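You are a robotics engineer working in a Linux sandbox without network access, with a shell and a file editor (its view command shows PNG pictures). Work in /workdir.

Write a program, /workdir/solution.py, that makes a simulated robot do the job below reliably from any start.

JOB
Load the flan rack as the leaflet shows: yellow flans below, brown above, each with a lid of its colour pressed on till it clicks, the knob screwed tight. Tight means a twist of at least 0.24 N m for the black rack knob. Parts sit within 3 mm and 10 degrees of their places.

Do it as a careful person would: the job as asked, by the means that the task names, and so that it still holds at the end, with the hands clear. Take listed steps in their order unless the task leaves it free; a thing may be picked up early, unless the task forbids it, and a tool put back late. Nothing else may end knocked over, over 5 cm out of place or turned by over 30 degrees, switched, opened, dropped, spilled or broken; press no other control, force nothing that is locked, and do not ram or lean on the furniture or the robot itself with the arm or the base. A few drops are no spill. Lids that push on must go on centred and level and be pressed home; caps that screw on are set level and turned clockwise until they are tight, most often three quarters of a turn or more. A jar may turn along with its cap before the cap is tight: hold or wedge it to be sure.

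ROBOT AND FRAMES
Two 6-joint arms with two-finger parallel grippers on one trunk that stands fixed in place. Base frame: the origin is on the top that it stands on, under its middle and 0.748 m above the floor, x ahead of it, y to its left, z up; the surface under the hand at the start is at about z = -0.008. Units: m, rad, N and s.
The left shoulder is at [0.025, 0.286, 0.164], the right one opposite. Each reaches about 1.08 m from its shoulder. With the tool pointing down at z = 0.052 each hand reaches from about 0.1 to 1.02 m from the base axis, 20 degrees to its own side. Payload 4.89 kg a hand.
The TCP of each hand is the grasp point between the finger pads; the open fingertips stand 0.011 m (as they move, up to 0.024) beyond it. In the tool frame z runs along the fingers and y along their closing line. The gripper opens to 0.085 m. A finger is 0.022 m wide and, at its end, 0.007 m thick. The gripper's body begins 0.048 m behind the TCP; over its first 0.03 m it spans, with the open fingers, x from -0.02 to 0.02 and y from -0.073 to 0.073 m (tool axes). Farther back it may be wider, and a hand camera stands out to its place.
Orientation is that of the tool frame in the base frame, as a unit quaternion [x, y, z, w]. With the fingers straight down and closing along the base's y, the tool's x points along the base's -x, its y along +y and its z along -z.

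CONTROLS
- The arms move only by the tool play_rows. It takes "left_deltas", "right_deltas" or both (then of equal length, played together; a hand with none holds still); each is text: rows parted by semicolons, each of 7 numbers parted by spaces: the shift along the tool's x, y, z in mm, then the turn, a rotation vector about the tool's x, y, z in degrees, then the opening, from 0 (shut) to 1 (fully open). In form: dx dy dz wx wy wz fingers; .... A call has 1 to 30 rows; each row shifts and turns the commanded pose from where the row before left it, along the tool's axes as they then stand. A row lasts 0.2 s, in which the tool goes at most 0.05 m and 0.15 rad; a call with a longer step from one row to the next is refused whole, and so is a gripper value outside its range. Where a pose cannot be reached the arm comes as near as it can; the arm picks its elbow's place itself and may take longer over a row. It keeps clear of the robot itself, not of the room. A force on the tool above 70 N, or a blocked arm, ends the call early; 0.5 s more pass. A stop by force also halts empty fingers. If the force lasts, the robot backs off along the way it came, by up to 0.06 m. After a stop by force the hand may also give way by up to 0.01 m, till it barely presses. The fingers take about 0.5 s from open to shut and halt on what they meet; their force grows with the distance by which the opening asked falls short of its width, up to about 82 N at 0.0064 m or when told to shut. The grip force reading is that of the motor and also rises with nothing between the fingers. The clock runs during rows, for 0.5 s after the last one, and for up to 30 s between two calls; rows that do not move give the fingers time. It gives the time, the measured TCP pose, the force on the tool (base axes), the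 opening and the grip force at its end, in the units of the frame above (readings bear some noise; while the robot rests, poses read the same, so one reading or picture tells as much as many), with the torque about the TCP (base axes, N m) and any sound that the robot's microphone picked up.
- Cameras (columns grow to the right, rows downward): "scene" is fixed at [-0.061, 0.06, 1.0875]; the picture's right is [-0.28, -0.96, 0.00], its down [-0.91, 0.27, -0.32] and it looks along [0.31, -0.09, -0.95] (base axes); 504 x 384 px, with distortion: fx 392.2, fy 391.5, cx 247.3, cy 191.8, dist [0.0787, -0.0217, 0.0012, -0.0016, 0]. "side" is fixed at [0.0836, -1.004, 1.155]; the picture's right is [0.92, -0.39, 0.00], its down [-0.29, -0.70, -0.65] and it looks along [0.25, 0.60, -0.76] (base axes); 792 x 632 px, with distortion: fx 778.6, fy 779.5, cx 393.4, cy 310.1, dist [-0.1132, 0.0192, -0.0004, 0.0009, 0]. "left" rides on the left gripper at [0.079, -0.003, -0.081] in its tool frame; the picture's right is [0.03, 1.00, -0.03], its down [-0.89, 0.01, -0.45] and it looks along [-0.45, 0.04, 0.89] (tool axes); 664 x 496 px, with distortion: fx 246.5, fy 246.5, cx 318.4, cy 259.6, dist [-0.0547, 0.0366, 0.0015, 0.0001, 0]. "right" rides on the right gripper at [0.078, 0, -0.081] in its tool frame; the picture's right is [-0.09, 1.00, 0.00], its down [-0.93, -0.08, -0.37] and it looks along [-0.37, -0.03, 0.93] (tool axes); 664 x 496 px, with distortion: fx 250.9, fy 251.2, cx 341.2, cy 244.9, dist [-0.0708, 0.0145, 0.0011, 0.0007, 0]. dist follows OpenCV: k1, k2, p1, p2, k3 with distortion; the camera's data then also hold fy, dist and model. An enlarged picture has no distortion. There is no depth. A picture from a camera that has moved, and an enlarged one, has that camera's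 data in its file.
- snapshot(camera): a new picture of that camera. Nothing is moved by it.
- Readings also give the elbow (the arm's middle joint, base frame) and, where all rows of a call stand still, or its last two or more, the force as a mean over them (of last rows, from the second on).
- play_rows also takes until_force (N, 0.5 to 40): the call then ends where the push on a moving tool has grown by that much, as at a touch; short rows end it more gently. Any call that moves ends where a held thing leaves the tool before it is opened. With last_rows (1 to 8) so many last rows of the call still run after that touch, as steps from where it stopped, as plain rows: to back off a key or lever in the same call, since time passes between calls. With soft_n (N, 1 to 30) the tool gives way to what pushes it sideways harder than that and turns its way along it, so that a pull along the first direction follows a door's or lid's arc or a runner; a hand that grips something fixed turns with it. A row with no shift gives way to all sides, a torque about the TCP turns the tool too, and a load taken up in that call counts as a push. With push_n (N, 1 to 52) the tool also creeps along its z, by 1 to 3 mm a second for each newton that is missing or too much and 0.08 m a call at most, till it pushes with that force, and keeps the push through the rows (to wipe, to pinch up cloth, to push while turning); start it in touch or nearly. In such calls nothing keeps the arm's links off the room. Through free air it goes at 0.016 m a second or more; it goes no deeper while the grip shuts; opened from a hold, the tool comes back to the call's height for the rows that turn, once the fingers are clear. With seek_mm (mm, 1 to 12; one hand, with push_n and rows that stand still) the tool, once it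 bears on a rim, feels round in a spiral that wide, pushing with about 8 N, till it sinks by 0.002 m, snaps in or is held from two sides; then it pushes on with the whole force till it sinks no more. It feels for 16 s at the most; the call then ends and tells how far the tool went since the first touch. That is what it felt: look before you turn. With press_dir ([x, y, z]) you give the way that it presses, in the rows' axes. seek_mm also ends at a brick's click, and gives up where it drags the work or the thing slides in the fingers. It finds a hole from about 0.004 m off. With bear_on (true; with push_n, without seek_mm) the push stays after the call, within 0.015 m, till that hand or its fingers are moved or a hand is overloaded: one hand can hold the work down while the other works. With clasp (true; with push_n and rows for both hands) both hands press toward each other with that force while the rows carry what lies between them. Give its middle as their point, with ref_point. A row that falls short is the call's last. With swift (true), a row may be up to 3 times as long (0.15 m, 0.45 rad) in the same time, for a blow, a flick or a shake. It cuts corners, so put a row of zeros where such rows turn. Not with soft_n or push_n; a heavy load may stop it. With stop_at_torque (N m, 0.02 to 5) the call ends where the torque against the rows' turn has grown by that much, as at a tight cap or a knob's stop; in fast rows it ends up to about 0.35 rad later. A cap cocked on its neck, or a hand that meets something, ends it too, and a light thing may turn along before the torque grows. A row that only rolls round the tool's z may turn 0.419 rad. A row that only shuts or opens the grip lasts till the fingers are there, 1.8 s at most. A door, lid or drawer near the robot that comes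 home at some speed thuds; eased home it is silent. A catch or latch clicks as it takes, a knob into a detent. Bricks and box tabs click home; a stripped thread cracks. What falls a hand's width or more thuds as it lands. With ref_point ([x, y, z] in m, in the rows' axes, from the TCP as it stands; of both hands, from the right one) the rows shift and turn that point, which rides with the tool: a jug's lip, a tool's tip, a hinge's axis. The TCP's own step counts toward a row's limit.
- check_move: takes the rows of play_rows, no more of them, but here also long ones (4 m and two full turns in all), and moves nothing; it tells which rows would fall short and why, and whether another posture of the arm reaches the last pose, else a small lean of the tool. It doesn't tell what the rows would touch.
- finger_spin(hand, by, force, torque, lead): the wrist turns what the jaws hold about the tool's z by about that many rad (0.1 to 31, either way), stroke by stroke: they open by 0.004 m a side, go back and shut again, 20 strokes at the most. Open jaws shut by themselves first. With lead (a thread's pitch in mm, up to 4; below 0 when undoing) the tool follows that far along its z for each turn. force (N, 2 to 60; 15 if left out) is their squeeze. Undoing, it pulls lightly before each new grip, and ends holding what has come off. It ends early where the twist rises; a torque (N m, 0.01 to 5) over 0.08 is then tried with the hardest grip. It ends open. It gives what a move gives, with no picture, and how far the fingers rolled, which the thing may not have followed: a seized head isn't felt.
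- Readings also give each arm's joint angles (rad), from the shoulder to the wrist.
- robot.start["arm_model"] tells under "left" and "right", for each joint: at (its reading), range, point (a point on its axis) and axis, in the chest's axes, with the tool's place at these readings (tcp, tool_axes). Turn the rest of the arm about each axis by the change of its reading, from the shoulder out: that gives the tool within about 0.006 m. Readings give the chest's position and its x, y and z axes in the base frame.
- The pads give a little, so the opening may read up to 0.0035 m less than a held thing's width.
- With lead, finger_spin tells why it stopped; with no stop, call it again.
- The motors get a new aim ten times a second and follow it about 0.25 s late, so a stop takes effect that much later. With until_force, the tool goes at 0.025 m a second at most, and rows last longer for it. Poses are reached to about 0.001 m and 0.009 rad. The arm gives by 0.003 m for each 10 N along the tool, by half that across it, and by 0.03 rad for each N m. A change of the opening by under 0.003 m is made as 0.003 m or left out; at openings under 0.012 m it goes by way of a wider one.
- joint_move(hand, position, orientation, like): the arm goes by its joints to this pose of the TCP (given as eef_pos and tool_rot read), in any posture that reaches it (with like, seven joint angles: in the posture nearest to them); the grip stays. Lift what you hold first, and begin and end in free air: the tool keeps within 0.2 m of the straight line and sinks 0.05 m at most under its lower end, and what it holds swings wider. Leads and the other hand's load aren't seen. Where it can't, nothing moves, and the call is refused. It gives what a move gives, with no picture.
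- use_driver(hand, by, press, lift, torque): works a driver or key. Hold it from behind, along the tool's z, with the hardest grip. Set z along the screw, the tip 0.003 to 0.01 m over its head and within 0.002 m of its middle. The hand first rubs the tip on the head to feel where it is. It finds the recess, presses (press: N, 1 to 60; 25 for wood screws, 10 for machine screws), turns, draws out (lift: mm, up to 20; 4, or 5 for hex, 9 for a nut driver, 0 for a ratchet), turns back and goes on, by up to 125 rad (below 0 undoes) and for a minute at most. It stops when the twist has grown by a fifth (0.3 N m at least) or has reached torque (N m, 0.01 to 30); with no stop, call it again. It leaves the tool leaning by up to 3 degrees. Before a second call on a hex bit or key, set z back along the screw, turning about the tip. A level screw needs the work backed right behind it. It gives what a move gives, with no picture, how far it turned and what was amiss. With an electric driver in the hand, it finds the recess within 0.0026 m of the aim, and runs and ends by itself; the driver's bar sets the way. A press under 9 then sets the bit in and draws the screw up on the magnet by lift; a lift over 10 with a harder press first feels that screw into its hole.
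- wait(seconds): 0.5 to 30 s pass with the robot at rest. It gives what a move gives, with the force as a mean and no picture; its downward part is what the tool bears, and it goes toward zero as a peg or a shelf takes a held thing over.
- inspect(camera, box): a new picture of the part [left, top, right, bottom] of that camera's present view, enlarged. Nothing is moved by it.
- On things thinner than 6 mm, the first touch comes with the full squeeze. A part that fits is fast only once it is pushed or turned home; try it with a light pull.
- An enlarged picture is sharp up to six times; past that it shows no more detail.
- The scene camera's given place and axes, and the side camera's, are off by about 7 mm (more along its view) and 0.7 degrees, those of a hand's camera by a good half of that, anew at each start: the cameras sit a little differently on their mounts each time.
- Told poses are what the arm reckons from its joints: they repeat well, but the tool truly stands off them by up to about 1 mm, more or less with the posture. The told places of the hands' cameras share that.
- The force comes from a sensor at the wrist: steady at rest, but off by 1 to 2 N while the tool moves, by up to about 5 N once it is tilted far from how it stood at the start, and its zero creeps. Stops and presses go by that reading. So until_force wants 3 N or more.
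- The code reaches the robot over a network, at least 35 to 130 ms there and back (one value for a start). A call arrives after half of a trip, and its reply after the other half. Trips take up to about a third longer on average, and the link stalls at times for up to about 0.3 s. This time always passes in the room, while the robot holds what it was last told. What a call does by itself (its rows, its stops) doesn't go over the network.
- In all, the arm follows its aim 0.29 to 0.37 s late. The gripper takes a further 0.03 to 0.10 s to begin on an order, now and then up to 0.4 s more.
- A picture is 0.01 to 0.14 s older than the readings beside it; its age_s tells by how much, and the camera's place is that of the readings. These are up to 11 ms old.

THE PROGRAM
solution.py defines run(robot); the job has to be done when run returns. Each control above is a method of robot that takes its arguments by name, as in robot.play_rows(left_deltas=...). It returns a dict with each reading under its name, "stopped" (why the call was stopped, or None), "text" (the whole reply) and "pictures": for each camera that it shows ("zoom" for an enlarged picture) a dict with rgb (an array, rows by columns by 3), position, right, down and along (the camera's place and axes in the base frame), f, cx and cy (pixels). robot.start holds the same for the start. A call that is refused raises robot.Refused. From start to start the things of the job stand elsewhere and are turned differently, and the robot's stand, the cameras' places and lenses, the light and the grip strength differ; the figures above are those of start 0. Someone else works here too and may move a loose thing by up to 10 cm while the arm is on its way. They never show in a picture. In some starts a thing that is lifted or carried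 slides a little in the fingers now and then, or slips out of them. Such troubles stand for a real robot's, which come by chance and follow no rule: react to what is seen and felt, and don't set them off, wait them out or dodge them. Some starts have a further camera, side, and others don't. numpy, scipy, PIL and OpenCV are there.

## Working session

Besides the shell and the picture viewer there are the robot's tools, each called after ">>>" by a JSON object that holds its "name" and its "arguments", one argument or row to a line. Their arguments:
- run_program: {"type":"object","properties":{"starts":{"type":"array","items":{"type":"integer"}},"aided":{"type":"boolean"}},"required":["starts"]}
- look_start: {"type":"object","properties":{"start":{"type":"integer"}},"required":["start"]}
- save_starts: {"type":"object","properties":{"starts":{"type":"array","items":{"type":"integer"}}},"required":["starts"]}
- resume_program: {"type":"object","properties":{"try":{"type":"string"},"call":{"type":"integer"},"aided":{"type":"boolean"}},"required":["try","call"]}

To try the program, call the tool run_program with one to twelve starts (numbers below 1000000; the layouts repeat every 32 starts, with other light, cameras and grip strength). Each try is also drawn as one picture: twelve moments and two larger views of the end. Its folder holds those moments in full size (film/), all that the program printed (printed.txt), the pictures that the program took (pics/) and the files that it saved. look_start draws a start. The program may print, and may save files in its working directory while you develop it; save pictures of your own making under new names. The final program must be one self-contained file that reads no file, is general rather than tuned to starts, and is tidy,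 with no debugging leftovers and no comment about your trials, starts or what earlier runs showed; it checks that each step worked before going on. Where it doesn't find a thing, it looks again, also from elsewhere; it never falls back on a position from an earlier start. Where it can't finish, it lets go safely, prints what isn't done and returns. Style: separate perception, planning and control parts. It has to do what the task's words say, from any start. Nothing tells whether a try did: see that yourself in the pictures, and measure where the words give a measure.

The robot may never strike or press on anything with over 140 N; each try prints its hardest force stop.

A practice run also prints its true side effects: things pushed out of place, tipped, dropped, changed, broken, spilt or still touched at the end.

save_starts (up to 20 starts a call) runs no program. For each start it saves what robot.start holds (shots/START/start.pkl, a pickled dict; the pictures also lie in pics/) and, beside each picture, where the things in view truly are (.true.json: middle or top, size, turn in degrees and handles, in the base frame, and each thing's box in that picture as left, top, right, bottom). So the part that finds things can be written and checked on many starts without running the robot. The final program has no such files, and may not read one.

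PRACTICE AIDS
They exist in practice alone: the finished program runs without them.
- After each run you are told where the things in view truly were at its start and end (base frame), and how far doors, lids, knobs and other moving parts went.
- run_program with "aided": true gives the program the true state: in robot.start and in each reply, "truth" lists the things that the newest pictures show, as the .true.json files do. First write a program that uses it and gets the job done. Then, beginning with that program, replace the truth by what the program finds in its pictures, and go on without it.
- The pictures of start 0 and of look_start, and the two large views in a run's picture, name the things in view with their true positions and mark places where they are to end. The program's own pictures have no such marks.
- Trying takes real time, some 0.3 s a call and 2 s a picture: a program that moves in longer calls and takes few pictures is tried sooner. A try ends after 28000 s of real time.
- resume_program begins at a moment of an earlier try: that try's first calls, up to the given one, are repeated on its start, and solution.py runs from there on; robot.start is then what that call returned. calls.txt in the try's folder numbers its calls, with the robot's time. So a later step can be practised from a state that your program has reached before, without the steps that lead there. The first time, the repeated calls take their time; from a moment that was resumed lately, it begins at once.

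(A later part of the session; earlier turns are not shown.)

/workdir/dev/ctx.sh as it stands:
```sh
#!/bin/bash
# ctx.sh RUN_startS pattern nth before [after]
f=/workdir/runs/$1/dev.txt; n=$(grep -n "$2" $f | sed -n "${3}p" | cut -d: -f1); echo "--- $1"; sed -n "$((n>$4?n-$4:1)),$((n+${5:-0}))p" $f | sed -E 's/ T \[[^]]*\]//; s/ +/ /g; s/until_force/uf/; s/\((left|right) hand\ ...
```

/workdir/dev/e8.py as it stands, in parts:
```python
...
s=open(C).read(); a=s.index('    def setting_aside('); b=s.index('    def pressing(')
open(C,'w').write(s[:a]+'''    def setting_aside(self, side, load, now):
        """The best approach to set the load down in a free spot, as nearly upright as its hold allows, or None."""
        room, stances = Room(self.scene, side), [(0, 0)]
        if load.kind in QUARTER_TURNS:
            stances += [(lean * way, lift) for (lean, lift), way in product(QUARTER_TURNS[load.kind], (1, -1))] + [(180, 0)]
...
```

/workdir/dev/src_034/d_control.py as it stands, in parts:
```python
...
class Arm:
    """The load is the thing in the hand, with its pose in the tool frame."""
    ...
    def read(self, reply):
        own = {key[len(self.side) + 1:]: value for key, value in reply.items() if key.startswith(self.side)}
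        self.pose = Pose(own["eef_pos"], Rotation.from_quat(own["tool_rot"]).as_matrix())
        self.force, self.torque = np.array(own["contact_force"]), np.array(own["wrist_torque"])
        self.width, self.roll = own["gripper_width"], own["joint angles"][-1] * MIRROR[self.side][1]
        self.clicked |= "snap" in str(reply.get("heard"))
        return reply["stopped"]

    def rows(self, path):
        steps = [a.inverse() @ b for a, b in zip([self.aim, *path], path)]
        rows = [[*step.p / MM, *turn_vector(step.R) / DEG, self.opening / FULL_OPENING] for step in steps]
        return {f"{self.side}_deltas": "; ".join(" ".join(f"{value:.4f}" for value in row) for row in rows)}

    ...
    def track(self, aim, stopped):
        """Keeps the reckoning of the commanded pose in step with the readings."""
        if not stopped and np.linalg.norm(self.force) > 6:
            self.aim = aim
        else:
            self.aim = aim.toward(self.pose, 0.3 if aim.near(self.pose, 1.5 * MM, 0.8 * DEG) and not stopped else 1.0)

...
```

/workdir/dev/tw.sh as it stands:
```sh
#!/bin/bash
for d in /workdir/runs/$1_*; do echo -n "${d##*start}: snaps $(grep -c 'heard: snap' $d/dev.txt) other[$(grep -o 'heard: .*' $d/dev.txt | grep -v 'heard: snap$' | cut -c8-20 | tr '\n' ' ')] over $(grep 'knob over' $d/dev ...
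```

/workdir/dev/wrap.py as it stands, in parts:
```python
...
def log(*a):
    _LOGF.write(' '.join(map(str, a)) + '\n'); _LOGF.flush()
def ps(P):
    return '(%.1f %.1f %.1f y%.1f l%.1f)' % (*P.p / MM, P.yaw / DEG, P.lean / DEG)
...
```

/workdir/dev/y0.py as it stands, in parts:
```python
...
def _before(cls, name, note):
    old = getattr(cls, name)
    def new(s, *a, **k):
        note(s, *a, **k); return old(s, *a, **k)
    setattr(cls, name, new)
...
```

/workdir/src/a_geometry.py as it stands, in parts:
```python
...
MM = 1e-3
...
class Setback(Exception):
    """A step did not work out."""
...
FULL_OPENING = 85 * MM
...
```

>>> {"name": "run_program", "arguments": {
  "starts": [36,56,61,32,39,48,50,63,64,65]
}}

```text
start 36: the program ran to its end; ended at 913 s after 435 calls; force stops 0; side effects: none; picture: runs/037_start36/film.png
truly, at the start (base frame, m): rack foot middle [0.3, 0.075, 0.073], turned -101.0 degrees; three-cup tier middle [0.581, 0.32, 0.026], turned -33.0 degrees; three-cup tier middle [0.46, -0.326, 0.026], turned -68.0 degrees; egg flan middle [0.364, 0.186, 0.025], turned 28.0 degrees; egg flan middle [0.324, 0.281, 0.025], turned -117.0 degrees; egg flan middle [0.422, 0.27, 0.025], turned -151.0 degrees; coffee flan middle [0.317, 0.397, 0.025], turned -99.0 degrees; coffee flan middle [0.275, 0.243, 0.025], turned 81.0 degrees; coffee flan middle [0.41, 0.372, 0.025], turned 140.0 degrees; spoked lid guard middle [0.437, 0.046, 0.007], turned 73.0 degrees; yellow flan lid middle [0.303, -0.123, 0.01], turned -27.0 degrees; yellow flan lid middle [0.311, -0.193, 0.01], turned 116.0 degrees; yellow flan lid middle [0.278, -0.289, 0.01], turned 21.0 degrees; brown flan lid middle [0.17, -0.279, 0.01],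 turned -170.0 degrees; brown flan lid middle [0.22, -0.158, 0.01], turned -54.0 degrees; brown flan lid middle [0.213, -0.088, 0.01], turned 0.0 degrees
truly, at the end (base frame, m): rack foot middle [0.299, 0.076, 0.073], turned -101.0 degrees; three-cup tier middle [0.296, 0.087, 0.092], turned 19.0 degrees; three-cup tier middle [0.31, 0.074, 0.037], turned -99.0 degrees; egg flan middle [0.284, 0.118, 0.035], turned -141.0 degrees; egg flan middle [0.343, 0.069, 0.035], turned -107.0 degrees; egg flan middle [0.271, 0.042, 0.035], turned 99.0 degrees; coffee flan middle [0.27, 0.043, 0.089], turned -101.0 degrees; coffee flan middle [0.285, 0.119, 0.089], turned 1.0 degrees; coffee flan middle [0.343, 0.068, 0.089], turned 118.0 degrees; spoked lid guard middle [0.299, 0.076, 0.127], turned 79.0 degrees; yellow flan lid middle [0.284, 0.118, 0.054], turned 12.0 degrees; yellow flan lid middle [0.271, 0.042, 0.054], turned 5.0 degrees; yellow flan lid middle [0.343, 0.069, 0.054], turned 20.0 degrees; brown flan lid middle [0.27, 0.043, 0.108], turned -166.0 degrees; brown flan lid middle [0.343, 0.068, 0.108], turned -55.0 degrees; brown flan lid middle [0.285, 0.119, 0.108], turned 0.0 degrees
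#435 The rack is loaded and the knob is tight.

start 56: the program ran to its end; ended at 934 s after 447 calls; force stops 0; side effects: none; picture: runs/037_start56/film.png
truly, at the start (base frame, m): rack foot middle [0.29, -0.077, 0.067], turned -98.0 degrees; three-cup tier middle [0.53, 0.163, 0.019], turned -80.0 degrees; three-cup tier middle [0.491, -0.442, 0.019], turned 160.0 degrees; egg flan middle [0.313, 0.221, 0.019], turned 144.0 degrees; egg flan middle [0.262, 0.079, 0.019], turned -179.0 degrees; egg flan middle [0.389, 0.061, 0.019], turned -53.0 degrees; coffee flan middle [0.385, 0.22, 0.019], turned -51.0 degrees; coffee flan middle [0.398, 0.149, 0.019], turned -111.0 degrees; coffee flan middle [0.305, 0.135, 0.019], turned -167.0 degrees; spoked lid guard middle [0.451, -0.097, 0.001], turned -112.0 degrees; yellow flan lid middle [0.25, -0.445, 0.004], turned -55.0 degrees; yellow flan lid middle [0.327, -0.365, 0.004], turned 155.0 degrees; yellow flan lid middle [0.22, -0.284, 0.004], turned -79.0 degrees; brown flan lid middle [0.355, -0.467, 0.008], turned -172.0 degrees; brown flan lid middle [0.236, -0.348, 0.004], turned -22.0 degrees; brown flan lid middle [0.292, -0.236, 0.008], turned 14.0 degrees
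truly, at the end (base frame, m): rack foot middle [0.289, -0.077, 0.067], turned -98.0 degrees; three-cup tier middle [0.301, -0.078, 0.031], turned -97.0 degrees; three-cup tier middle [0.282, -0.086, 0.085], turned 142.0 degrees; egg flan middle [0.262, -0.113, 0.028], turned -6.0 degrees; egg flan middle [0.273, -0.035, 0.028], turned -109.0 degrees; egg flan middle [0.334, -0.083, 0.028], turned -34.0 degrees; coffee flan middle [0.262, -0.113, 0.083], turned 9.0 degrees; coffee flan middle [0.272, -0.036, 0.083], turned -110.0 degrees; coffee flan middle [0.334, -0.084, 0.083], turned -167.0 degrees; spoked lid guard middle [0.288, -0.077, 0.121], turned -98.0 degrees; yellow flan lid middle [0.334, -0.083, 0.047], turned -53.0 degrees; yellow flan lid middle [0.262, -0.113, 0.047], turned 5.0 degrees; yellow flan lid middle [0.273, -0.035, 0.047], turned -49.0 degrees; brown flan lid middle [0.262, -0.113, 0.102], turned -152.0 degrees; brown flan lid middle [0.334, -0.084, 0.102], turned -22.0 degrees; brown flan lid middle [0.272, -0.036, 0.102], turned 84.0 degrees
#447 The rack is loaded and the knob is tight.

start 61: the program ran to its end; ended at 1121 s after 524 calls; force stops 0; side effects: none; picture: runs/037_start61/film.png
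truly, at the start (base frame, m): rack foot middle [0.268, -0.106, 0.074], turned -108.0 degrees; three-cup tier middle [0.54, 0.181, 0.026], turned -33.0 degrees; three-cup tier middle [0.503, -0.486, 0.026], turned -162.0 degrees; egg flan middle [0.384, 0.214, 0.025], turned -168.0 degrees; egg flan middle [0.379, 0.131, 0.025], turned -151.0 degrees; egg flan middle [0.275, 0.208, 0.025], turned 125.0 degrees; coffee flan middle [0.35, 0.014, 0.025], turned 67.0 degrees; coffee flan middle [0.286, 0.129, 0.025], turned 92.0 degrees; coffee flan middle [0.267, 0.054, 0.025], turned -127.0 degrees; spoked lid guard middle [0.427, -0.102, 0.007], turned -95.0 degrees; yellow flan lid middle [0.243, -0.33, 0.01], turned -51.0 degrees; yellow flan lid middle [0.291, -0.469, 0.01], turned -141.0 degrees; yellow flan lid middle [0.261, -0.251, 0.01], turned 99.0 degrees; brown flan lid middle [0.229, -0.434, 0.01], turned -34.0 degrees; brown flan lid middle [0.313, -0.354, 0.01], turned 24.0 degrees; brown flan lid middle [0.324, -0.279, 0.01], turned -153.0 degrees
truly, at the end (base frame, m): rack foot middle [0.268, -0.106, 0.074], turned -108.0 degrees; three-cup tier middle [0.28, -0.11, 0.038], turned -109.0 degrees; three-cup tier middle [0.279, -0.109, 0.093], turned -109.0 degrees; egg flan middle [0.26, -0.062, 0.035], turned 14.0 degrees; egg flan middle [0.312, -0.122, 0.035], turned 180.0 degrees; egg flan middle [0.235, -0.136, 0.035], turned 15.0 degrees; coffee flan middle [0.312, -0.121, 0.091], turned 66.0 degrees; coffee flan middle [0.26, -0.061, 0.091], turned 32.0 degrees; coffee flan middle [0.234, -0.136, 0.091], turned -127.0 degrees; spoked lid guard middle [0.268, -0.106, 0.13], turned -111.0 degrees; yellow flan lid middle [0.312, -0.122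, 0.055], turned -51.0 degrees; yellow flan lid middle [0.26, -0.062, 0.055], turned -91.0 degrees; yellow flan lid middle [0.235, -0.136, 0.055], turned -131.0 degrees; brown flan lid middle [0.312, -0.121, 0.11], turned -34.0 degrees; brown flan lid middle [0.26, -0.061, 0.11], turned 15.0 degrees; brown flan lid middle [0.234, -0.136, 0.11], turned -83.0 degrees
#302 Setback: the jaws did not close on the brown lid alone
#524 The rack is loaded and the knob is tight.

start 32: the program ran to its end; ended at 843 s after 406 calls; force stops 0; side effects: none; picture: runs/037_start32/film.png
truly, at the start (base frame, m): rack foot middle [0.203, -0.091, 0.068], turned 105.0 degrees; three-cup tier middle [0.462, 0.256, 0.02], turned -86.0 degrees; three-cup tier middle [0.574, -0.408, 0.02], turned -52.0 degrees; egg flan middle [0.205, 0.262, 0.019], turned 29.0 degrees; egg flan middle [0.281, 0.122, 0.019], turned -82.0 degrees; egg flan middle [0.28, 0.025, 0.019], turned 142.0 degrees; coffee flan middle [0.295, 0.266, 0.019], turned 0.0 degrees; coffee flan middle [0.186, 0.176, 0.019], turned -44.0 degrees; coffee flan middle [0.186, 0.075, 0.019], turned 97.0 degrees; spoked lid guard middle [0.412, -0.039, 0.001], turned -81.0 degrees; yellow flan lid middle [0.289, -0.437, 0.004], turned -125.0 degrees; yellow flan lid middle [0.372, -0.404, 0.004], turned 75.0 degrees; yellow flan lid middle [0.244, -0.239, 0.004], turned -85.0 degrees; brown flan lid middle [0.33, -0.338, 0.004], turned -141.0 degrees; brown flan lid middle [0.163, -0.299, -0.002], turned -7.0 degrees; brown flan lid middle [0.319, -0.259, 0.004], turned 110.0 degrees
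truly, at the end (base frame, m): rack foot middle [0.203, -0.091, 0.068], turned 104.0 degrees; three-cup tier middle [0.211, -0.1, 0.031], turned -136.0 degrees; three-cup tier middle [0.206, -0.081, 0.086], turned -16.0 degrees; egg flan middle [0.235, -0.124, 0.029], turned 8.0 degrees; egg flan middle [0.16, -0.102, 0.029], turned 137.0 degrees; egg flan middle [0.216, -0.048, 0.029], turned -169.0 degrees; coffee flan middle [0.235, -0.125, 0.084], turned -11.0 degrees; coffee flan middle [0.216, -0.049, 0.084], turned 14.0 degrees; coffee flan middle [0.159, -0.103, 0.084], turned 97.0 degrees; spoked lid guard middle [0.203, -0.092, 0.123], turned -74.0 degrees; yellow flan lid middle [0.216, -0.048, 0.049], turned -116.0 degrees; yellow flan lid middle [0.235, -0.124, 0.048], turned 44.0 degrees; yellow flan lid middle [0.16, -0.102, 0.048], turned -26.0 degrees; brown flan lid middle [0.159, -0.103, 0.103], turned -122.0 degrees; brown flan lid middle [0.235, -0.125, 0.103], turned -38.0 degrees; brown flan lid middle [0.216, -0.049, 0.103], turned 169.0 degrees
#406 The rack is loaded and the knob is tight.

start 39: the program ran to its end; ended at 999 s after 473 calls; force stops 0; side effects: none; picture: runs/037_start39/film.png
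truly, at the start (base frame, m): rack foot middle [0.303, -0.022, 0.068], turned -71.0 degrees; three-cup tier middle [0.525, 0.348, 0.02], turned -54.0 degrees; three-cup tier middle [0.626, -0.274, 0.02], turned 142.0 degrees; egg flan middle [0.321, 0.348, 0.02], turned 87.0 degrees; egg flan middle [0.221, 0.3, 0.02], turned 55.0 degrees; egg flan middle [0.221, 0.117, 0.02], turned -27.0 degrees; coffee flan middle [0.218, 0.201, 0.02], turned 73.0 degrees; coffee flan middle [0.291, 0.247, 0.02], turned 20.0 degrees; coffee flan middle [0.333, 0.161, 0.02], turned 84.0 degrees; spoked lid guard middle [0.457, 0.037, 0.002], turned -76.0 degrees; yellow flan lid middle [0.428, -0.172, 0.005], turned -133.0 degrees; yellow flan lid middle [0.439, -0.384, 0.005], turned 147.0 degrees; yellow flan lid middle [0.397, -0.251, 0.005], turned 175.0 degrees; brown flan lid middle [0.339, -0.394, 0.005], turned 134.0 degrees; brown flan lid middle [0.236, -0.247, -0.001], turned 20.0 degrees; brown flan lid middle [0.333, -0.204, 0.005], turned -141.0 degrees
truly, at the end (base frame, m): rack foot middle [0.303, -0.022, 0.068], turned -71.0 degrees; three-cup tier middle [0.314, -0.019, 0.032], turned -71.0 degrees; three-cup tier middle [0.301, -0.033, 0.087], turned 169.0 degrees; egg flan middle [0.27, 0.007, 0.03], turned -113.0 degrees; egg flan middle [0.296, -0.066, 0.03], turned 55.0 degrees; egg flan middle [0.346, -0.007, 0.03], turned -27.0 degrees; coffee flan middle [0.346, -0.007, 0.084], turned 73.0 degrees; coffee flan middle [0.27, 0.007, 0.084], turned 12.0 degrees; coffee flan middle [0.295, -0.066, 0.084], turned 146.0 degrees; spoked lid guard middle [0.304, -0.022, 0.123], turned -71.0 degrees; yellow flan lid middle [0.296, -0.066, 0.049], turned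 -103.0 degrees; yellow flan lid middle [0.27, 0.007, 0.049], turned -94.0 degrees; yellow flan lid middle [0.346, -0.007, 0.049], turned 175.0 degrees; brown flan lid middle [0.295, -0.066, 0.103], turned 114.0 degrees; brown flan lid middle [0.346, -0.007, 0.103], turned 21.0 degrees; brown flan lid middle [0.27, 0.007, 0.103], turned -160.0 degrees
#181 Setback: the jaws did not close on the yellow lid alone
#473 The rack is loaded and the knob is tight.

start 48: the program ran to its end; ended at 959 s after 437 calls; force stops 0; side effects: none; picture: runs/037_start48/film.png
truly, at the start (base frame, m): rack foot middle [0.302, -0.063, 0.07], turned -69.0 degrees; three-cup tier middle [0.572, 0.266, 0.024], turned 127.0 degrees; three-cup tier middle [0.568, -0.37, 0.024], turned 106.0 degrees; egg flan middle [0.382, 0.311, 0.027], turned -74.0 degrees; egg flan middle [0.278, 0.172, 0.024], turned 40.0 degrees; egg flan middle [0.357, 0.205, 0.024], turned 38.0 degrees; coffee flan middle [0.303, 0.27, 0.024], turned 3.0 degrees; coffee flan middle [0.38, 0.107, 0.024], turned -155.0 degrees; coffee flan middle [0.278, 0.109, 0.024], turned -178.0 degrees; spoked lid guard middle [0.438, -0.017, 0.005], turned -105.0 degrees; yellow flan lid middle [0.244, -0.192, 0.009], turned 137.0 degrees; yellow flan lid middle [0.361, -0.318, 0.009], turned -34.0 degrees; yellow flan lid middle [0.285, -0.28, 0.009], turned -14.0 degrees; brown flan lid middle [0.36, -0.392, 0.009], turned -70.0 degrees; brown flan lid middle [0.368, -0.207, 0.009], turned -178.0 degrees; brown flan lid middle [0.268, -0.387, 0.009], turned -59.0 degrees
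truly, at the end (base frame, m): rack foot middle [0.298, -0.063, 0.07], turned -74.0 degrees; three-cup tier middle [0.291, -0.056, 0.035], turned 46.0 degrees; three-cup tier middle [0.291, -0.056, 0.088], turned 45.0 degrees; egg flan middle [0.341, -0.051, 0.033], turned -80.0 degrees; egg flan middle [0.267, -0.032, 0.033], turned -84.0 degrees; egg flan middle [0.288, -0.106, 0.033], turned -86.0 degrees; coffee flan middle [0.288, -0.106, 0.086], turned 59.0 degrees; coffee flan middle [0.268, -0.033, 0.086], turned -169.0 degrees; coffee flan middle [0.341, -0.052, 0.086], turned 177.0 degrees; spoked lid guard middle [0.298, -0.063, 0.124], turned -134.0 degrees; yellow flan lid middle [0.267, -0.032, 0.051], turned -31.0 degrees; yellow flan lid middle [0.288, -0.106, 0.051], turned -113.0 degrees; yellow flan lid middle [0.341, -0.051, 0.051], turned -18.0 degrees; brown flan lid middle [0.268, -0.033, 0.104], turned -95.0 degrees; brown flan lid middle [0.288, -0.106, 0.105], turned 176.0 degrees; brown flan lid middle [0.341, -0.052, 0.105], turned -64.0 degrees
#437 The rack is loaded and the knob is tight.

start 50: the program ran to its end; ended at 856 s after 400 calls; force stops 0; side effects: none; picture: runs/037_start50/film.png
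truly, at the start (base frame, m): rack foot middle [0.269, 0.035, 0.066], turned -105.0 degrees; three-cup tier middle [0.576, 0.275, 0.021], turned -113.0 degrees; three-cup tier middle [0.413, -0.313, 0.021], turned 77.0 degrees; egg flan middle [0.283, 0.313, 0.021], turned -102.0 degrees; egg flan middle [0.271, 0.187, 0.021], turned -153.0 degrees; egg flan middle [0.355, 0.165, 0.021], turned 22.0 degrees; coffee flan middle [0.33, 0.377, 0.021], turned -138.0 degrees; coffee flan middle [0.346, 0.272, 0.021], turned 35.0 degrees; coffee flan middle [0.406, 0.349, 0.021], turned 122.0 degrees; spoked lid guard middle [0.445, 0.063, 0.003], turned -111.0 degrees; yellow flan lid middle [0.163, -0.301, 0.01], turned 139.0 degrees; yellow flan lid middle [0.279, -0.279, 0.006], turned 133.0 degrees; yellow flan lid middle [0.19, -0.191, 0.006], turned -17.0 degrees; brown flan lid middle [0.288, -0.197, 0.006], turned 150.0 degrees; brown flan lid middle [0.295, -0.111, 0.006], turned 8.0 degrees; brown flan lid middle [0.197, -0.109, 0.006], turned 32.0 degrees
truly, at the end (base frame, m): rack foot middle [0.271, 0.035, 0.066], turned -107.0 degrees; three-cup tier middle [0.281, 0.032, 0.032], turned -108.0 degrees; three-cup tier middle [0.263, 0.028, 0.084], turned 133.0 degrees; egg flan middle [0.311, 0.021, 0.03], turned -114.0 degrees; egg flan middle [0.263, 0.077, 0.03], turned -95.0 degrees; egg flan middle [0.239, 0.006, 0.03], turned 141.0 degrees; coffee flan middle [0.262, 0.077, 0.082], turned 160.0 degrees; coffee flan middle [0.239, 0.006, 0.082], turned 42.0 degrees; coffee flan middle [0.311, 0.022, 0.082], turned 120.0 degrees; spoked lid guard middle [0.271, 0.035, 0.118], turned -108.0 degrees; yellow flan lid middle [0.311, 0.021, 0.048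], turned 136.0 degrees; yellow flan lid middle [0.239, 0.006, 0.048], turned -39.0 degrees; yellow flan lid middle [0.263, 0.077, 0.048], turned 51.0 degrees; brown flan lid middle [0.311, 0.022, 0.1], turned 148.0 degrees; brown flan lid middle [0.262, 0.077, 0.1], turned -74.0 degrees; brown flan lid middle [0.239, 0.006, 0.1], turned 50.0 degrees
#400 The rack is loaded and the knob is tight.

start 63: the program ran to its end; ended at 869 s after 405 calls; force stops 0; side effects: none; picture: runs/037_start63/film.png
truly, at the start (base frame, m): rack foot middle [0.23, 0.025, 0.07], turned -5.0 degrees; three-cup tier middle [0.548, 0.317, 0.021], turned -83.0 degrees; three-cup tier middle [0.564, -0.305, 0.021], turned -81.0 degrees; egg flan middle [0.362, 0.33, 0.02], turned 121.0 degrees; egg flan middle [0.234, 0.278, 0.02], turned 164.0 degrees; egg flan middle [0.239, 0.17, 0.02], turned 119.0 degrees; coffee flan middle [0.363, 0.251, 0.02], turned -121.0 degrees; coffee flan middle [0.328, 0.172, 0.02], turned 34.0 degrees; coffee flan middle [0.248, 0.343, 0.02], turned 173.0 degrees; spoked lid guard middle [0.424, 0.083, 0.002], turned -94.0 degrees; yellow flan lid middle [0.215, -0.233, 0.004], turned -161.0 degrees; yellow flan lid middle [0.315, -0.161, 0.004], turned 82.0 degrees; yellow flan lid middle [0.208, -0.164, 0.004], turned 68.0 degrees; brown flan lid middle [0.342, -0.322, 0.004], turned 149.0 degrees; brown flan lid middle [0.248, -0.344, 0.007], turned 89.0 degrees; brown flan lid middle [0.332, -0.247, 0.004], turned 129.0 degrees
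truly, at the end (base frame, m): rack foot middle [0.23, 0.025, 0.07], turned -5.0 degrees; three-cup tier middle [0.24, 0.019, 0.033], turned -125.0 degrees; three-cup tier middle [0.24, 0.019, 0.088], turned -125.0 degrees; egg flan middle [0.189, 0.006, 0.03], turned 21.0 degrees; egg flan middle [0.235, 0.071, 0.03], turned -176.0 degrees; egg flan middle [0.268, -0.001, 0.03], turned 59.0 degrees; coffee flan middle [0.235, 0.071, 0.086], turned 178.0 degrees; coffee flan middle [0.189, 0.006, 0.086], turned 33.0 degrees; coffee flan middle [0.269, -0.002, 0.086], turned 173.0 degrees; spoked lid guard middle [0.231, 0.024, 0.125], turned -66.0 degrees; yellow flan lid middle [0.268, -0.001, 0.05], turned -162.0 degrees; yellow flan lid middle [0.235, 0.071, 0.05], turned -169.0 degrees; yellow flan lid middle [0.189, 0.006, 0.05], turned -112.0 degrees; brown flan lid middle [0.269, -0.002, 0.105], turned 149.0 degrees; brown flan lid middle [0.235, 0.071, 0.105], turned 90.0 degrees; brown flan lid middle [0.189, 0.006, 0.105], turned 150.0 degrees
#405 The rack is loaded and the knob is tight.

start 64: the program ran to its end; ended at 909 s after 430 calls; force stops 0; side effects: none; picture: runs/037_start64/film.png
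truly, at the start (base frame, m): rack foot middle [0.203, -0.091, 0.068], turned 105.0 degrees; three-cup tier middle [0.462, 0.256, 0.02], turned -86.0 degrees; three-cup tier middle [0.574, -0.408, 0.02], turned -52.0 degrees; egg flan middle [0.205, 0.262, 0.019], turned 29.0 degrees; egg flan middle [0.281, 0.122, 0.019], turned -82.0 degrees; egg flan middle [0.28, 0.025, 0.019], turned 142.0 degrees; coffee flan middle [0.295, 0.266, 0.019], turned 0.0 degrees; coffee flan middle [0.186, 0.176, 0.019], turned -44.0 degrees; coffee flan middle [0.186, 0.075, 0.019], turned 97.0 degrees; spoked lid guard middle [0.412, -0.039, 0.001], turned -81.0 degrees; yellow flan lid middle [0.289, -0.437, 0.004], turned -125.0 degrees; yellow flan lid middle [0.372, -0.404, 0.004], turned 75.0 degrees; yellow flan lid middle [0.244, -0.239, 0.004], turned -85.0 degrees; brown flan lid middle [0.33, -0.338, 0.004], turned -141.0 degrees; brown flan lid middle [0.163, -0.299, -0.002], turned -7.0 degrees; brown flan lid middle [0.319, -0.259, 0.004], turned 110.0 degrees
truly, at the end (base frame, m): rack foot middle [0.202, -0.089, 0.068], turned 104.0 degrees; three-cup tier middle [0.21, -0.096, 0.031], turned -136.0 degrees; three-cup tier middle [0.205, -0.078, 0.086], turned -16.0 degrees; egg flan middle [0.234, -0.12, 0.029], turned 7.0 degrees; egg flan middle [0.158, -0.098, 0.029], turned 137.0 degrees; egg flan middle [0.215, -0.044, 0.029], turned -168.0 degrees; coffee flan middle [0.233, -0.121, 0.084], turned -10.0 degrees; coffee flan middle [0.214, -0.045, 0.084], turned 16.0 degrees; coffee flan middle [0.157, -0.099, 0.084], turned 98.0 degrees; spoked lid guard middle [0.201, -0.09, 0.123], turned -77.0 degrees; yellow flan lid middle [0.215, -0.044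, 0.048], turned -106.0 degrees; yellow flan lid middle [0.234, -0.12, 0.048], turned 44.0 degrees; yellow flan lid middle [0.158, -0.098, 0.048], turned -23.0 degrees; brown flan lid middle [0.233, -0.121, 0.103], turned 148.0 degrees; brown flan lid middle [0.214, -0.045, 0.103], turned 4.0 degrees; brown flan lid middle [0.157, -0.099, 0.103], turned 111.0 degrees
#430 The rack is loaded and the knob is tight.

start 65: the program ran to its end; ended at 911 s after 415 calls; force stops 0; side effects: none; picture: runs/037_start65/film.png
truly, at the start (base frame, m): rack foot middle [0.313, -0.019, 0.065], turned -79.0 degrees; three-cup tier middle [0.491, 0.304, 0.018], turned -79.0 degrees; three-cup tier middle [0.576, -0.296, 0.018], turned -82.0 degrees; egg flan middle [0.349, 0.234, 0.017], turned -72.0 degrees; egg flan middle [0.255, 0.217, 0.017], turned -163.0 degrees; egg flan middle [0.294, 0.134, 0.017], turned 118.0 degrees; coffee flan middle [0.234, 0.296, 0.017], turned -33.0 degrees; coffee flan middle [0.325, 0.328, 0.017], turned 47.0 degrees; coffee flan middle [0.382, 0.155, 0.017], turned 105.0 degrees; spoked lid guard middle [0.468, 0.059, -0.001], turned -67.0 degrees; yellow flan lid middle [0.414, -0.25, 0.002], turned -158.0 degrees; yellow flan lid middle [0.43, -0.33, 0.002], turned 99.0 degrees; yellow flan lid middle [0.341, -0.352, 0.002], turned -47.0 degrees; brown flan lid middle [0.287, -0.204, 0.002], turned -78.0 degrees; brown flan lid middle [0.312, -0.279, 0.002], turned 46.0 degrees; brown flan lid middle [0.364, -0.185, 0.002], turned 55.0 degrees
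truly, at the end (base frame, m): rack foot middle [0.311, -0.018, 0.065], turned -83.0 degrees; three-cup tier middle [0.322, -0.016, 0.029], turned -83.0 degrees; three-cup tier middle [0.322, -0.016, 0.084], turned -83.0 degrees; egg flan middle [0.285, 0.018, 0.027], turned 46.0 degrees; egg flan middle [0.294, -0.059, 0.027], turned -175.0 degrees; egg flan middle [0.356, -0.012, 0.027], turned -126.0 degrees; coffee flan middle [0.355, -0.012, 0.081], turned -36.0 degrees; coffee flan middle [0.294, -0.059, 0.081], turned 114.0 degrees; coffee flan middle [0.284, 0.018, 0.081], turned 93.0 degrees; spoked lid guard middle [0.311, -0.018, 0.12], turned -82.0 degrees; yellow flan lid middle [0.285, 0.018, 0.046], turned -41.0 degrees; yellow flan lid middle [0.356, -0.012, 0.046], turned 95.0 degrees; yellow flan lid middle [0.294, -0.059, 0.046], turned 120.0 degrees; brown flan lid middle [0.294, -0.059, 0.1], turned -11.0 degrees; brown flan lid middle [0.284, 0.018, 0.1], turned 42.0 degrees; brown flan lid middle [0.355, -0.012, 0.1], turned 52.0 degrees
#415 The rack is loaded and the knob is tight.
```

```bash
cd /workdir/dev; ./tw.sh 037; ./ctx.sh 037_start61 "did not close" 1 12 0 | cut -c1-170; ./ctx.sh 037_start39 "did not close" 1 12 0 | cut -c1-170; cp -r ../src src_037
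```

```text
32: snaps 6 other[] over -0.2 minrack 0.39 T 0.07 0.11 0.14 0.19 0.29 0.28 0.49 0.17 0.37 0.76 0.75 =0.75 
36: snaps 6 other[] over -0.7 minrack 0.41 T 0.03 0.05 0.06 0.11 0.17 0.26 0.33 0.37 0.49 0.40 0.67 0.67 =0.67 
39: snaps 6 other[] over 0.3 minrack 0.43 T 0.09 0.16 0.21 0.32 0.15 0.49 0.61 =0.49 
48: snaps 6 other[] over -0.2 minrack 0.47 T 0.03 0.07 0.08 0.14 0.21 0.26 0.34 0.43 0.43 0.45 0.29 0.52 0.35 0.46 =0.46 0.81 0.95 =0.81 
50: snaps 6 other[] over -0.3 minrack 0.48 T 0.10 0.14 0.21 0.29 0.31 0.42 0.45 0.52 0.61 =0.52 
56: snaps 6 other[] over 0.4 minrack 0.38 T 0.04 0.07 0.09 0.14 0.20 0.27 0.27 0.30 0.45 0.59 0.52 =0.52 
61: snaps 6 other[] over 0.3 minrack 0.38 T 0.21 0.27 0.38 0.33 0.50 0.39 0.32 0.22 =0.39 0.50 0.63 =0.50 
63: snaps 6 other[] over 1.1 minrack 0.38 T 0.20 0.27 0.36 0.48 0.49 =0.48 
64: snaps 6 other[] over 1.6 minrack 0.41 T 0.10 0.15 0.22 0.32 0.39 0.52 0.56 =0.52 
65: snaps 6 other[] over 0.5 minrack 0.37 T 0.10 0.13 0.16 0.25 0.17 0.15 0.53 0.40 0.29 0.75 0.70 =0.70 
--- 037_start61
#294 t560 right=11 (263.7 -433.7 86.2 y-0.3 t28.2) F [-0.6 1.5 2.1] w68.7 g0 
#295 pic 73 right f226
#296 pic 74 right f958
 locate brown lid (229.2 -434.5 3.7 y0.0 l0.0) moved [-0.79 -0.56 0. ] dyaw 0.0 score 0.96 sc 1.032
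#297 t562 right=2 (263.8 -433.6 86.2 y0.2 t28.4) F [-0.6 1.6 1.8] w68.7 g0 
#298 t565 right=14 uf=5 (233.5 -433.9 28.6 y0.2 t28.0) F [-0.7 1.4 2.4] w68.7 g0 
#299 pic 75 right f710
 locate brown lid (237.7 -429.1 3.7 y-0.0 l0.0) moved [8.51 5.31 0. ] dyaw 0.0 score 0.20 sc 1.025
 overturned brown lid c(235.4 -429.9 10.8) az25 l174 b2.0 s0.21 moved [-2.36 -0.79 1.24]
#300 t567 right=1 (233.4 -433.9 28.6 y0.1 t28.0) F [-0.5 1.7 2.6] w52.8 g0 
#301 t568 right=1 (233.4 -433.9 28.6 y0.1 t28.0) F [-0.5 1.1 2.7] w68.7 g0 
#302 t570 right=4 (264.1 -433.5 85.9 y-0.3 t28.1) F [-1.1 1.3 1.2] w68.7 g0 
PRINT Setback: the jaws did not close on the brown lid alone
--- 037_start39
#173 t333 right=14 (438.1 -385.6 87.5 y-80.2 t0.3) F [ 0.4 0.6 -0.2] w67.7 g0 
#174 pic 45 right f240
#175 pic 46 right f1010
 locate yellow lid (439.3 -384.4 -0.8 y-0.0 l0.0) moved [-0.01 -0.19 0. ] dyaw 0.0 score 0.84 sc 1.016
#176 t334 right=2 (439.0 -383.8 87.8 y-80.2 t0.2) F [ 0.4 0.1 -0.4] w67.7 g0 
#177 t338 right=15 uf=5 (438.7 -383.7 21.5 y-80.2 t0.2) F [ 0.3 0.2 -0.3] w67.7 g0 
#178 pic 47 right f801
 locate yellow lid (455.9 -391.1 -0.8 y-0.0 l0.0) moved [16.57 -6.78 0. ] dyaw 0.0 score 0.15 sc 1.007
 overturned yellow lid c(459.2 -392.1 4.9) az136 l177 b-2.2 s0.12 moved [ 3.25 -0.92 0. ]
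#179 t339 right=1 (438.8 -383.7 21.6 y-80.2 t0.2) F [ 0.2 0. -0.1] w51.4 g0 
#180 t340 right=1 (438.8 -383.7 21.6 y-80.2 t0.2) F [ 0.1 0.1 -0.3] w67.7 g0 
#181 t342 right=4 (439.9 -384.1 87.0 y-80.2 t0.2) F [ 0.5 0.4 -0.3] w67.7 g0 
PRINT Setback: the jaws did not close on the yellow lid alone
```

```bash
cd /workdir/dev; cat t50.py | head -40; python t50.py '0[23]*' | cut -c1-200
```

```text
from lib import *
for f in sorted(glob.glob(f'../runs/{sys.argv[1]}_*/dev.txt')):
    txt=open(f).read()
    for blk in txt.split('== PICK ')[1:]:
        if 'slipped out' not in blk: continue
        name=blk[:blk.index('(')].rsplit(' ',2)[0]; p=np.array(re.search(r'\((\S+) (\S+) (\S+)',blk).groups(),float)
        L=re.findall(r'#\d+ t(\d+) .*?\((\S+) (\S+) (\S+) y\S+ t(\S+)\).* w(\S+) g(\d+)',blk[:blk.index('slipped out')]); L=np.array(L,float)
        g=L[(L[:,6]>8).argmax()]; after=re.findall(r'        %s \((\S+) (\S+) (\S+) y\S+ l(\S+)\)'%name,blk); after=np.array(after,float).reshape(-1,4)
        k=np.linalg.norm(after[:,:2]-L[-1,1:3],axis=1).argmin() if len(after) else None
        print(f.split('/')[2],name,'g%d tilt %d dt %d moved'%(g[6],g[4],L[-1,0]-g[0]),(L[-1,1:4]-g[1:4]).round(),'landed',(after[k]-[*p,0]).round() if k is not None else None)
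020_start0 yellow flan g23 tilt 13 dt 3 moved [ 10. -18.  76.] landed [ 2. -0.  0.  0.]
021_start11 brown lid g19 tilt 0 dt 57 moved [-93. 350. 176.] landed [ 31. 271.   0.   0.]
022_start21 yellow flan g17 tilt 0 dt 3 moved [  8. -12.  94.] landed [1. 0. 0. 0.]
022_start4 brown flan g22 tilt 0 dt 4 moved [  56. -144.   78.] landed None
023_start7 guard g17 tilt 0 dt 3 moved [ -4.  -1. 118.] landed [1. 0. 0. 0.]
023_start9 brown flan g17 tilt 0 dt 1 moved [-1.  0. 15.] landed [-0.  0.  0.  0.]
028_start16 yellow lid g0 tilt 0 dt 17 moved [-114. -696. -238.] landed [-50. -44.   0.   0.]
028_start16 tier g24 tilt 0 dt 4 moved [-14.  39. 179.] landed [4. 2. 0. 0.]
028_start16 guard g19 tilt 0 dt 3 moved [ -1.  -0. 101.] landed [-1. -0.  0.  0.]
028_start23 guard g17 tilt 0 dt 3 moved [ -0.   0. 132.] landed [-1. -0.  0.  0.]
030_start0 tier g63 tilt 0 dt 3 moved [ -0.   0. 135.] landed [-360.  322.   47.    5.]
030_start37 yellow flan g20 tilt 0 dt 3 moved [  1.  -3. 115.] landed [-6.  8.  0.  0.]
030_start37 brown flan g20 tilt 15 dt 3 moved [  0.  -0. 175.] landed [ 0. -1.  0.  0.]
030_start58 tier g31 tilt 40 dt 4 moved [ -0.  -0. 139.] landed [-1.  7.  0.  0.]
033_start33 yellow flan g24 tilt 0 dt 2 moved [-0.  0. 14.] landed [-1. -0.  0.  0.]
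033_start47 yellow flan g21 tilt 0 dt 2 moved [ 0. -0. 15.] landed [0. 0. 0. 0.]
034_start36 yellow lid g18 tilt 0 dt 5 moved [-18. 241. 162.] landed [ 96. 276.   0.   0.]
034_start56 brown flan g16 tilt 0 dt 4 moved [ -67. -197.  122.] landed [ 13. -70.   0.   0.]
034_start56 brown flan g17 tilt 0 dt 3 moved [-1.  0. 98.] landed [ 1. -4.  0.  0.]
034_start61 yellow flan g16 tilt 0 dt 3 moved [  0.  -0. 107.] landed [3. 1. 0. 0.]
034_start61 yellow lid g26 tilt 15 dt 3 moved [50. 77. 59.] landed [18. 80.  0.  0.]
036_start26 brown lid g26 tilt 14 dt 14 moved [-116.  215.   87.] landed [-188.  216.   -6.    0.]
```

```bash
cd /workdir/dev; cat wrap.py; cat build.py; cat ed.py
```

```text
# ---------------------------------------------------------------- dev wrapper
import pickle, time, traceback, base64, zlib, re as _re
np.set_printoptions(precision=2, suppress=True, linewidth=220)
_LOGF = open('dev.txt', 'w'); _PICS = []; _ST = dict(n=0, t=0)
def log(*a):
    _LOGF.write(' '.join(map(str, a)) + '\n'); _LOGF.flush()
def ps(P):
    return '(%.1f %.1f %.1f y%.1f l%.1f)' % (*P.p / MM, P.yaw / DEG, P.lean / DEG)
def hs(P):
    return '(%.1f %.1f %.1f y%.1f t%.1f)' % (*P.p / MM, np.arctan2(-P.R[0, 1], P.R[1, 1]) / DEG, (180 - P.lean / DEG) * (1 if P.R[2, 0] > -0.02 else -1))
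class Spy:
    def __init__(s, r):
        s.r = r; s.start = r.start; s.Refused = r.Refused
    def __getattr__(s, name):
        def call(**k):
            _ST['n'] += 1
            short = {a: (v.count(';') + 1 if a.endswith('deltas') else v) for a, v in k.items()}
            try: o = getattr(s.r, name)(**k)
            except s.Refused as e:
                log('#%d' % _ST['n'], name, short, 'REFUSED', e); raise
            if name in ('snapshot', 'inspect'): return o
            if name == 'check_move':
                if 'every row' not in o['text']: log('#%d' % _ST['n'], name, short, o['text'])
                return o
            side = k.get('hand') or ('left' if 'left_deltas' in k else 'right')
            extra = [l for l in o['text'].split('\n') if l.strip() and not _re.match(r'(t:|left|right|chest|stopped|head pan|stops so far)', l)]
            P = Pose(o[side + '_eef_pos'], Rotation.from_quat(o[side + '_tool_rot']).as_matrix())
            log('#%d' % _ST['n'], 't%.0f' % o['t'], name if name != 'play_rows' else '', ' '.join('%s=%s' % (a.replace('_deltas', ''), np.round(v, 2) if not isinstance(v, (str, bool)) else v) for a, v in short.items()), hs(P),
                'F', np.array(o[side + '_contact_force']), 'T', np.array(o[side + '_wrist_torque']), 'w%.1f g%.0f' % (o[side + '_gripper_width'] / MM, o[side + '_grasp_force']),
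                ('STOP<%s>' % o['stopped'].replace('the force on the tool changed by as much as was asked','touch').replace("; the commanded pose now lies on the row's line, as far along as the tool got",' ~').replace('stopped in ','')) if o['stopped'] else '', ' | '.join(extra))
            return o
        return call
_look = Arm.look
def look(s, *a, **k):
    v = _look(s, *a, **k)
    _PICS.append(dict(n=_ST['n'], side=s.side, png=cv2.imencode('.png', v.rgb)[1].tobytes(), told=(v.told.p, v.told.R), err=(s.mount_error.p, s.mount_error.R), focal=v.focal,
                      middle=v.middle, dist=v.distortion, hand=(s.pose.p, s.pose.R), w=s.width, things=[]))
    v.index = len(_PICS) - 1
    log('#%d' % _ST['n'], 'pic', v.index, s.side, 'f%.0f' % v.focal[0])
    return v
Arm.look = look
def pack(t): return (t.kind, t.pose.p, t.pose.R, t.scale, t.colour, t.score)
def unpack(t): return Thing(t[0], Pose(t[1], t[2]), *t[3:])
def dump(): pickle.dump(_PICS, open('pics.pkl', 'wb'))
def spied(f):
    def run(robot):
        try: f(Spy(robot))
        except Exception:
            log(traceback.format_exc()); print(traceback.format_exc()[-600:])
        finally: dump()
    return run
import sys,glob
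parts=sorted(glob.glob('/workdir/src/*.py'))+(['/workdir/dev/wrap.py']+sys.argv[1:] if sys.argv[1:] else [])
open('/workdir/solution.py','w').write(''.join(open(p).read() for p in parts))
compile(open('/workdir/solution.py').read(),'solution.py','exec')
def sub(f,a,b,n=1):
    s=open(f).read(); assert s.count(a)>=1,(f,a); assert n==0 or s.count(a)==n,(f,a,s.count(a)); open(f,'w').write(s.replace(a,b))
A,B,C,D,J=['/workdir/src/'+n for n in('a_geometry.py','b_perception.py','c_planning.py','d_control.py','e_job.py')]
Y='/workdir/dev/y0.py'; W='/workdir/dev/wrap.py'
```

```bash
cd /workdir/dev; cat > y3.py <<'E'

# dev drill: let go of some loads on the way
_follow0 = Arm.follow
def _follow(s, path, **options):
    if 'rng' not in _ST:
        _ST['rng'] = np.random.default_rng(int(s.robot.start['pictures']['left']['rgb'].sum()) % 100000)
        _ST['drops'] = set(_ST['rng'].choice(np.arange(2, 18), 3, replace=False).tolist()); log('DRILL', _ST['drops'])
    n = len(_ST['job'].scene.rack)
    if s.load and not options and len(path) > 10 and n in _ST['drops']:
        _ST['drops'].discard(n)
        ks = [k for k, p in enumerate(path[:27]) if np.hypot(*(p.p - s.aim.p)[:2]) > 0.03] or [5]
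        k = int(_ST['rng'].choice(ks)); part = (list(path) + [path[-1]] * 3)[:k + 3]
        key, text = list(s.rows(part).items())[0]; rows = text.split('; ')
        for i in range(k, len(rows)): rows[i] = rows[i].rsplit(' ', 1)[0] + ' %.4f' % ((s.width + 4 * MM) / FULL_OPENING)
        log('DROP', s.load, 'row', k, 'of', len(path), ps(part[k] @ s.load.pose))
        s.opening = s.width + 4 * MM
        s.track(part[-1], s.read(s.robot.play_rows(**{key: '; '.join(rows)})))
        lost, s.load = s.load, None
        raise Setback(f'DROP {lost}')
    return _follow0(s, path, **options)
Arm.follow = _follow
_before(Job, 'run', lambda s: _ST.update(job=s))
E
cd ..; python dev/build.py dev/y0.py dev/y3.py
```

```text
(no output)
```

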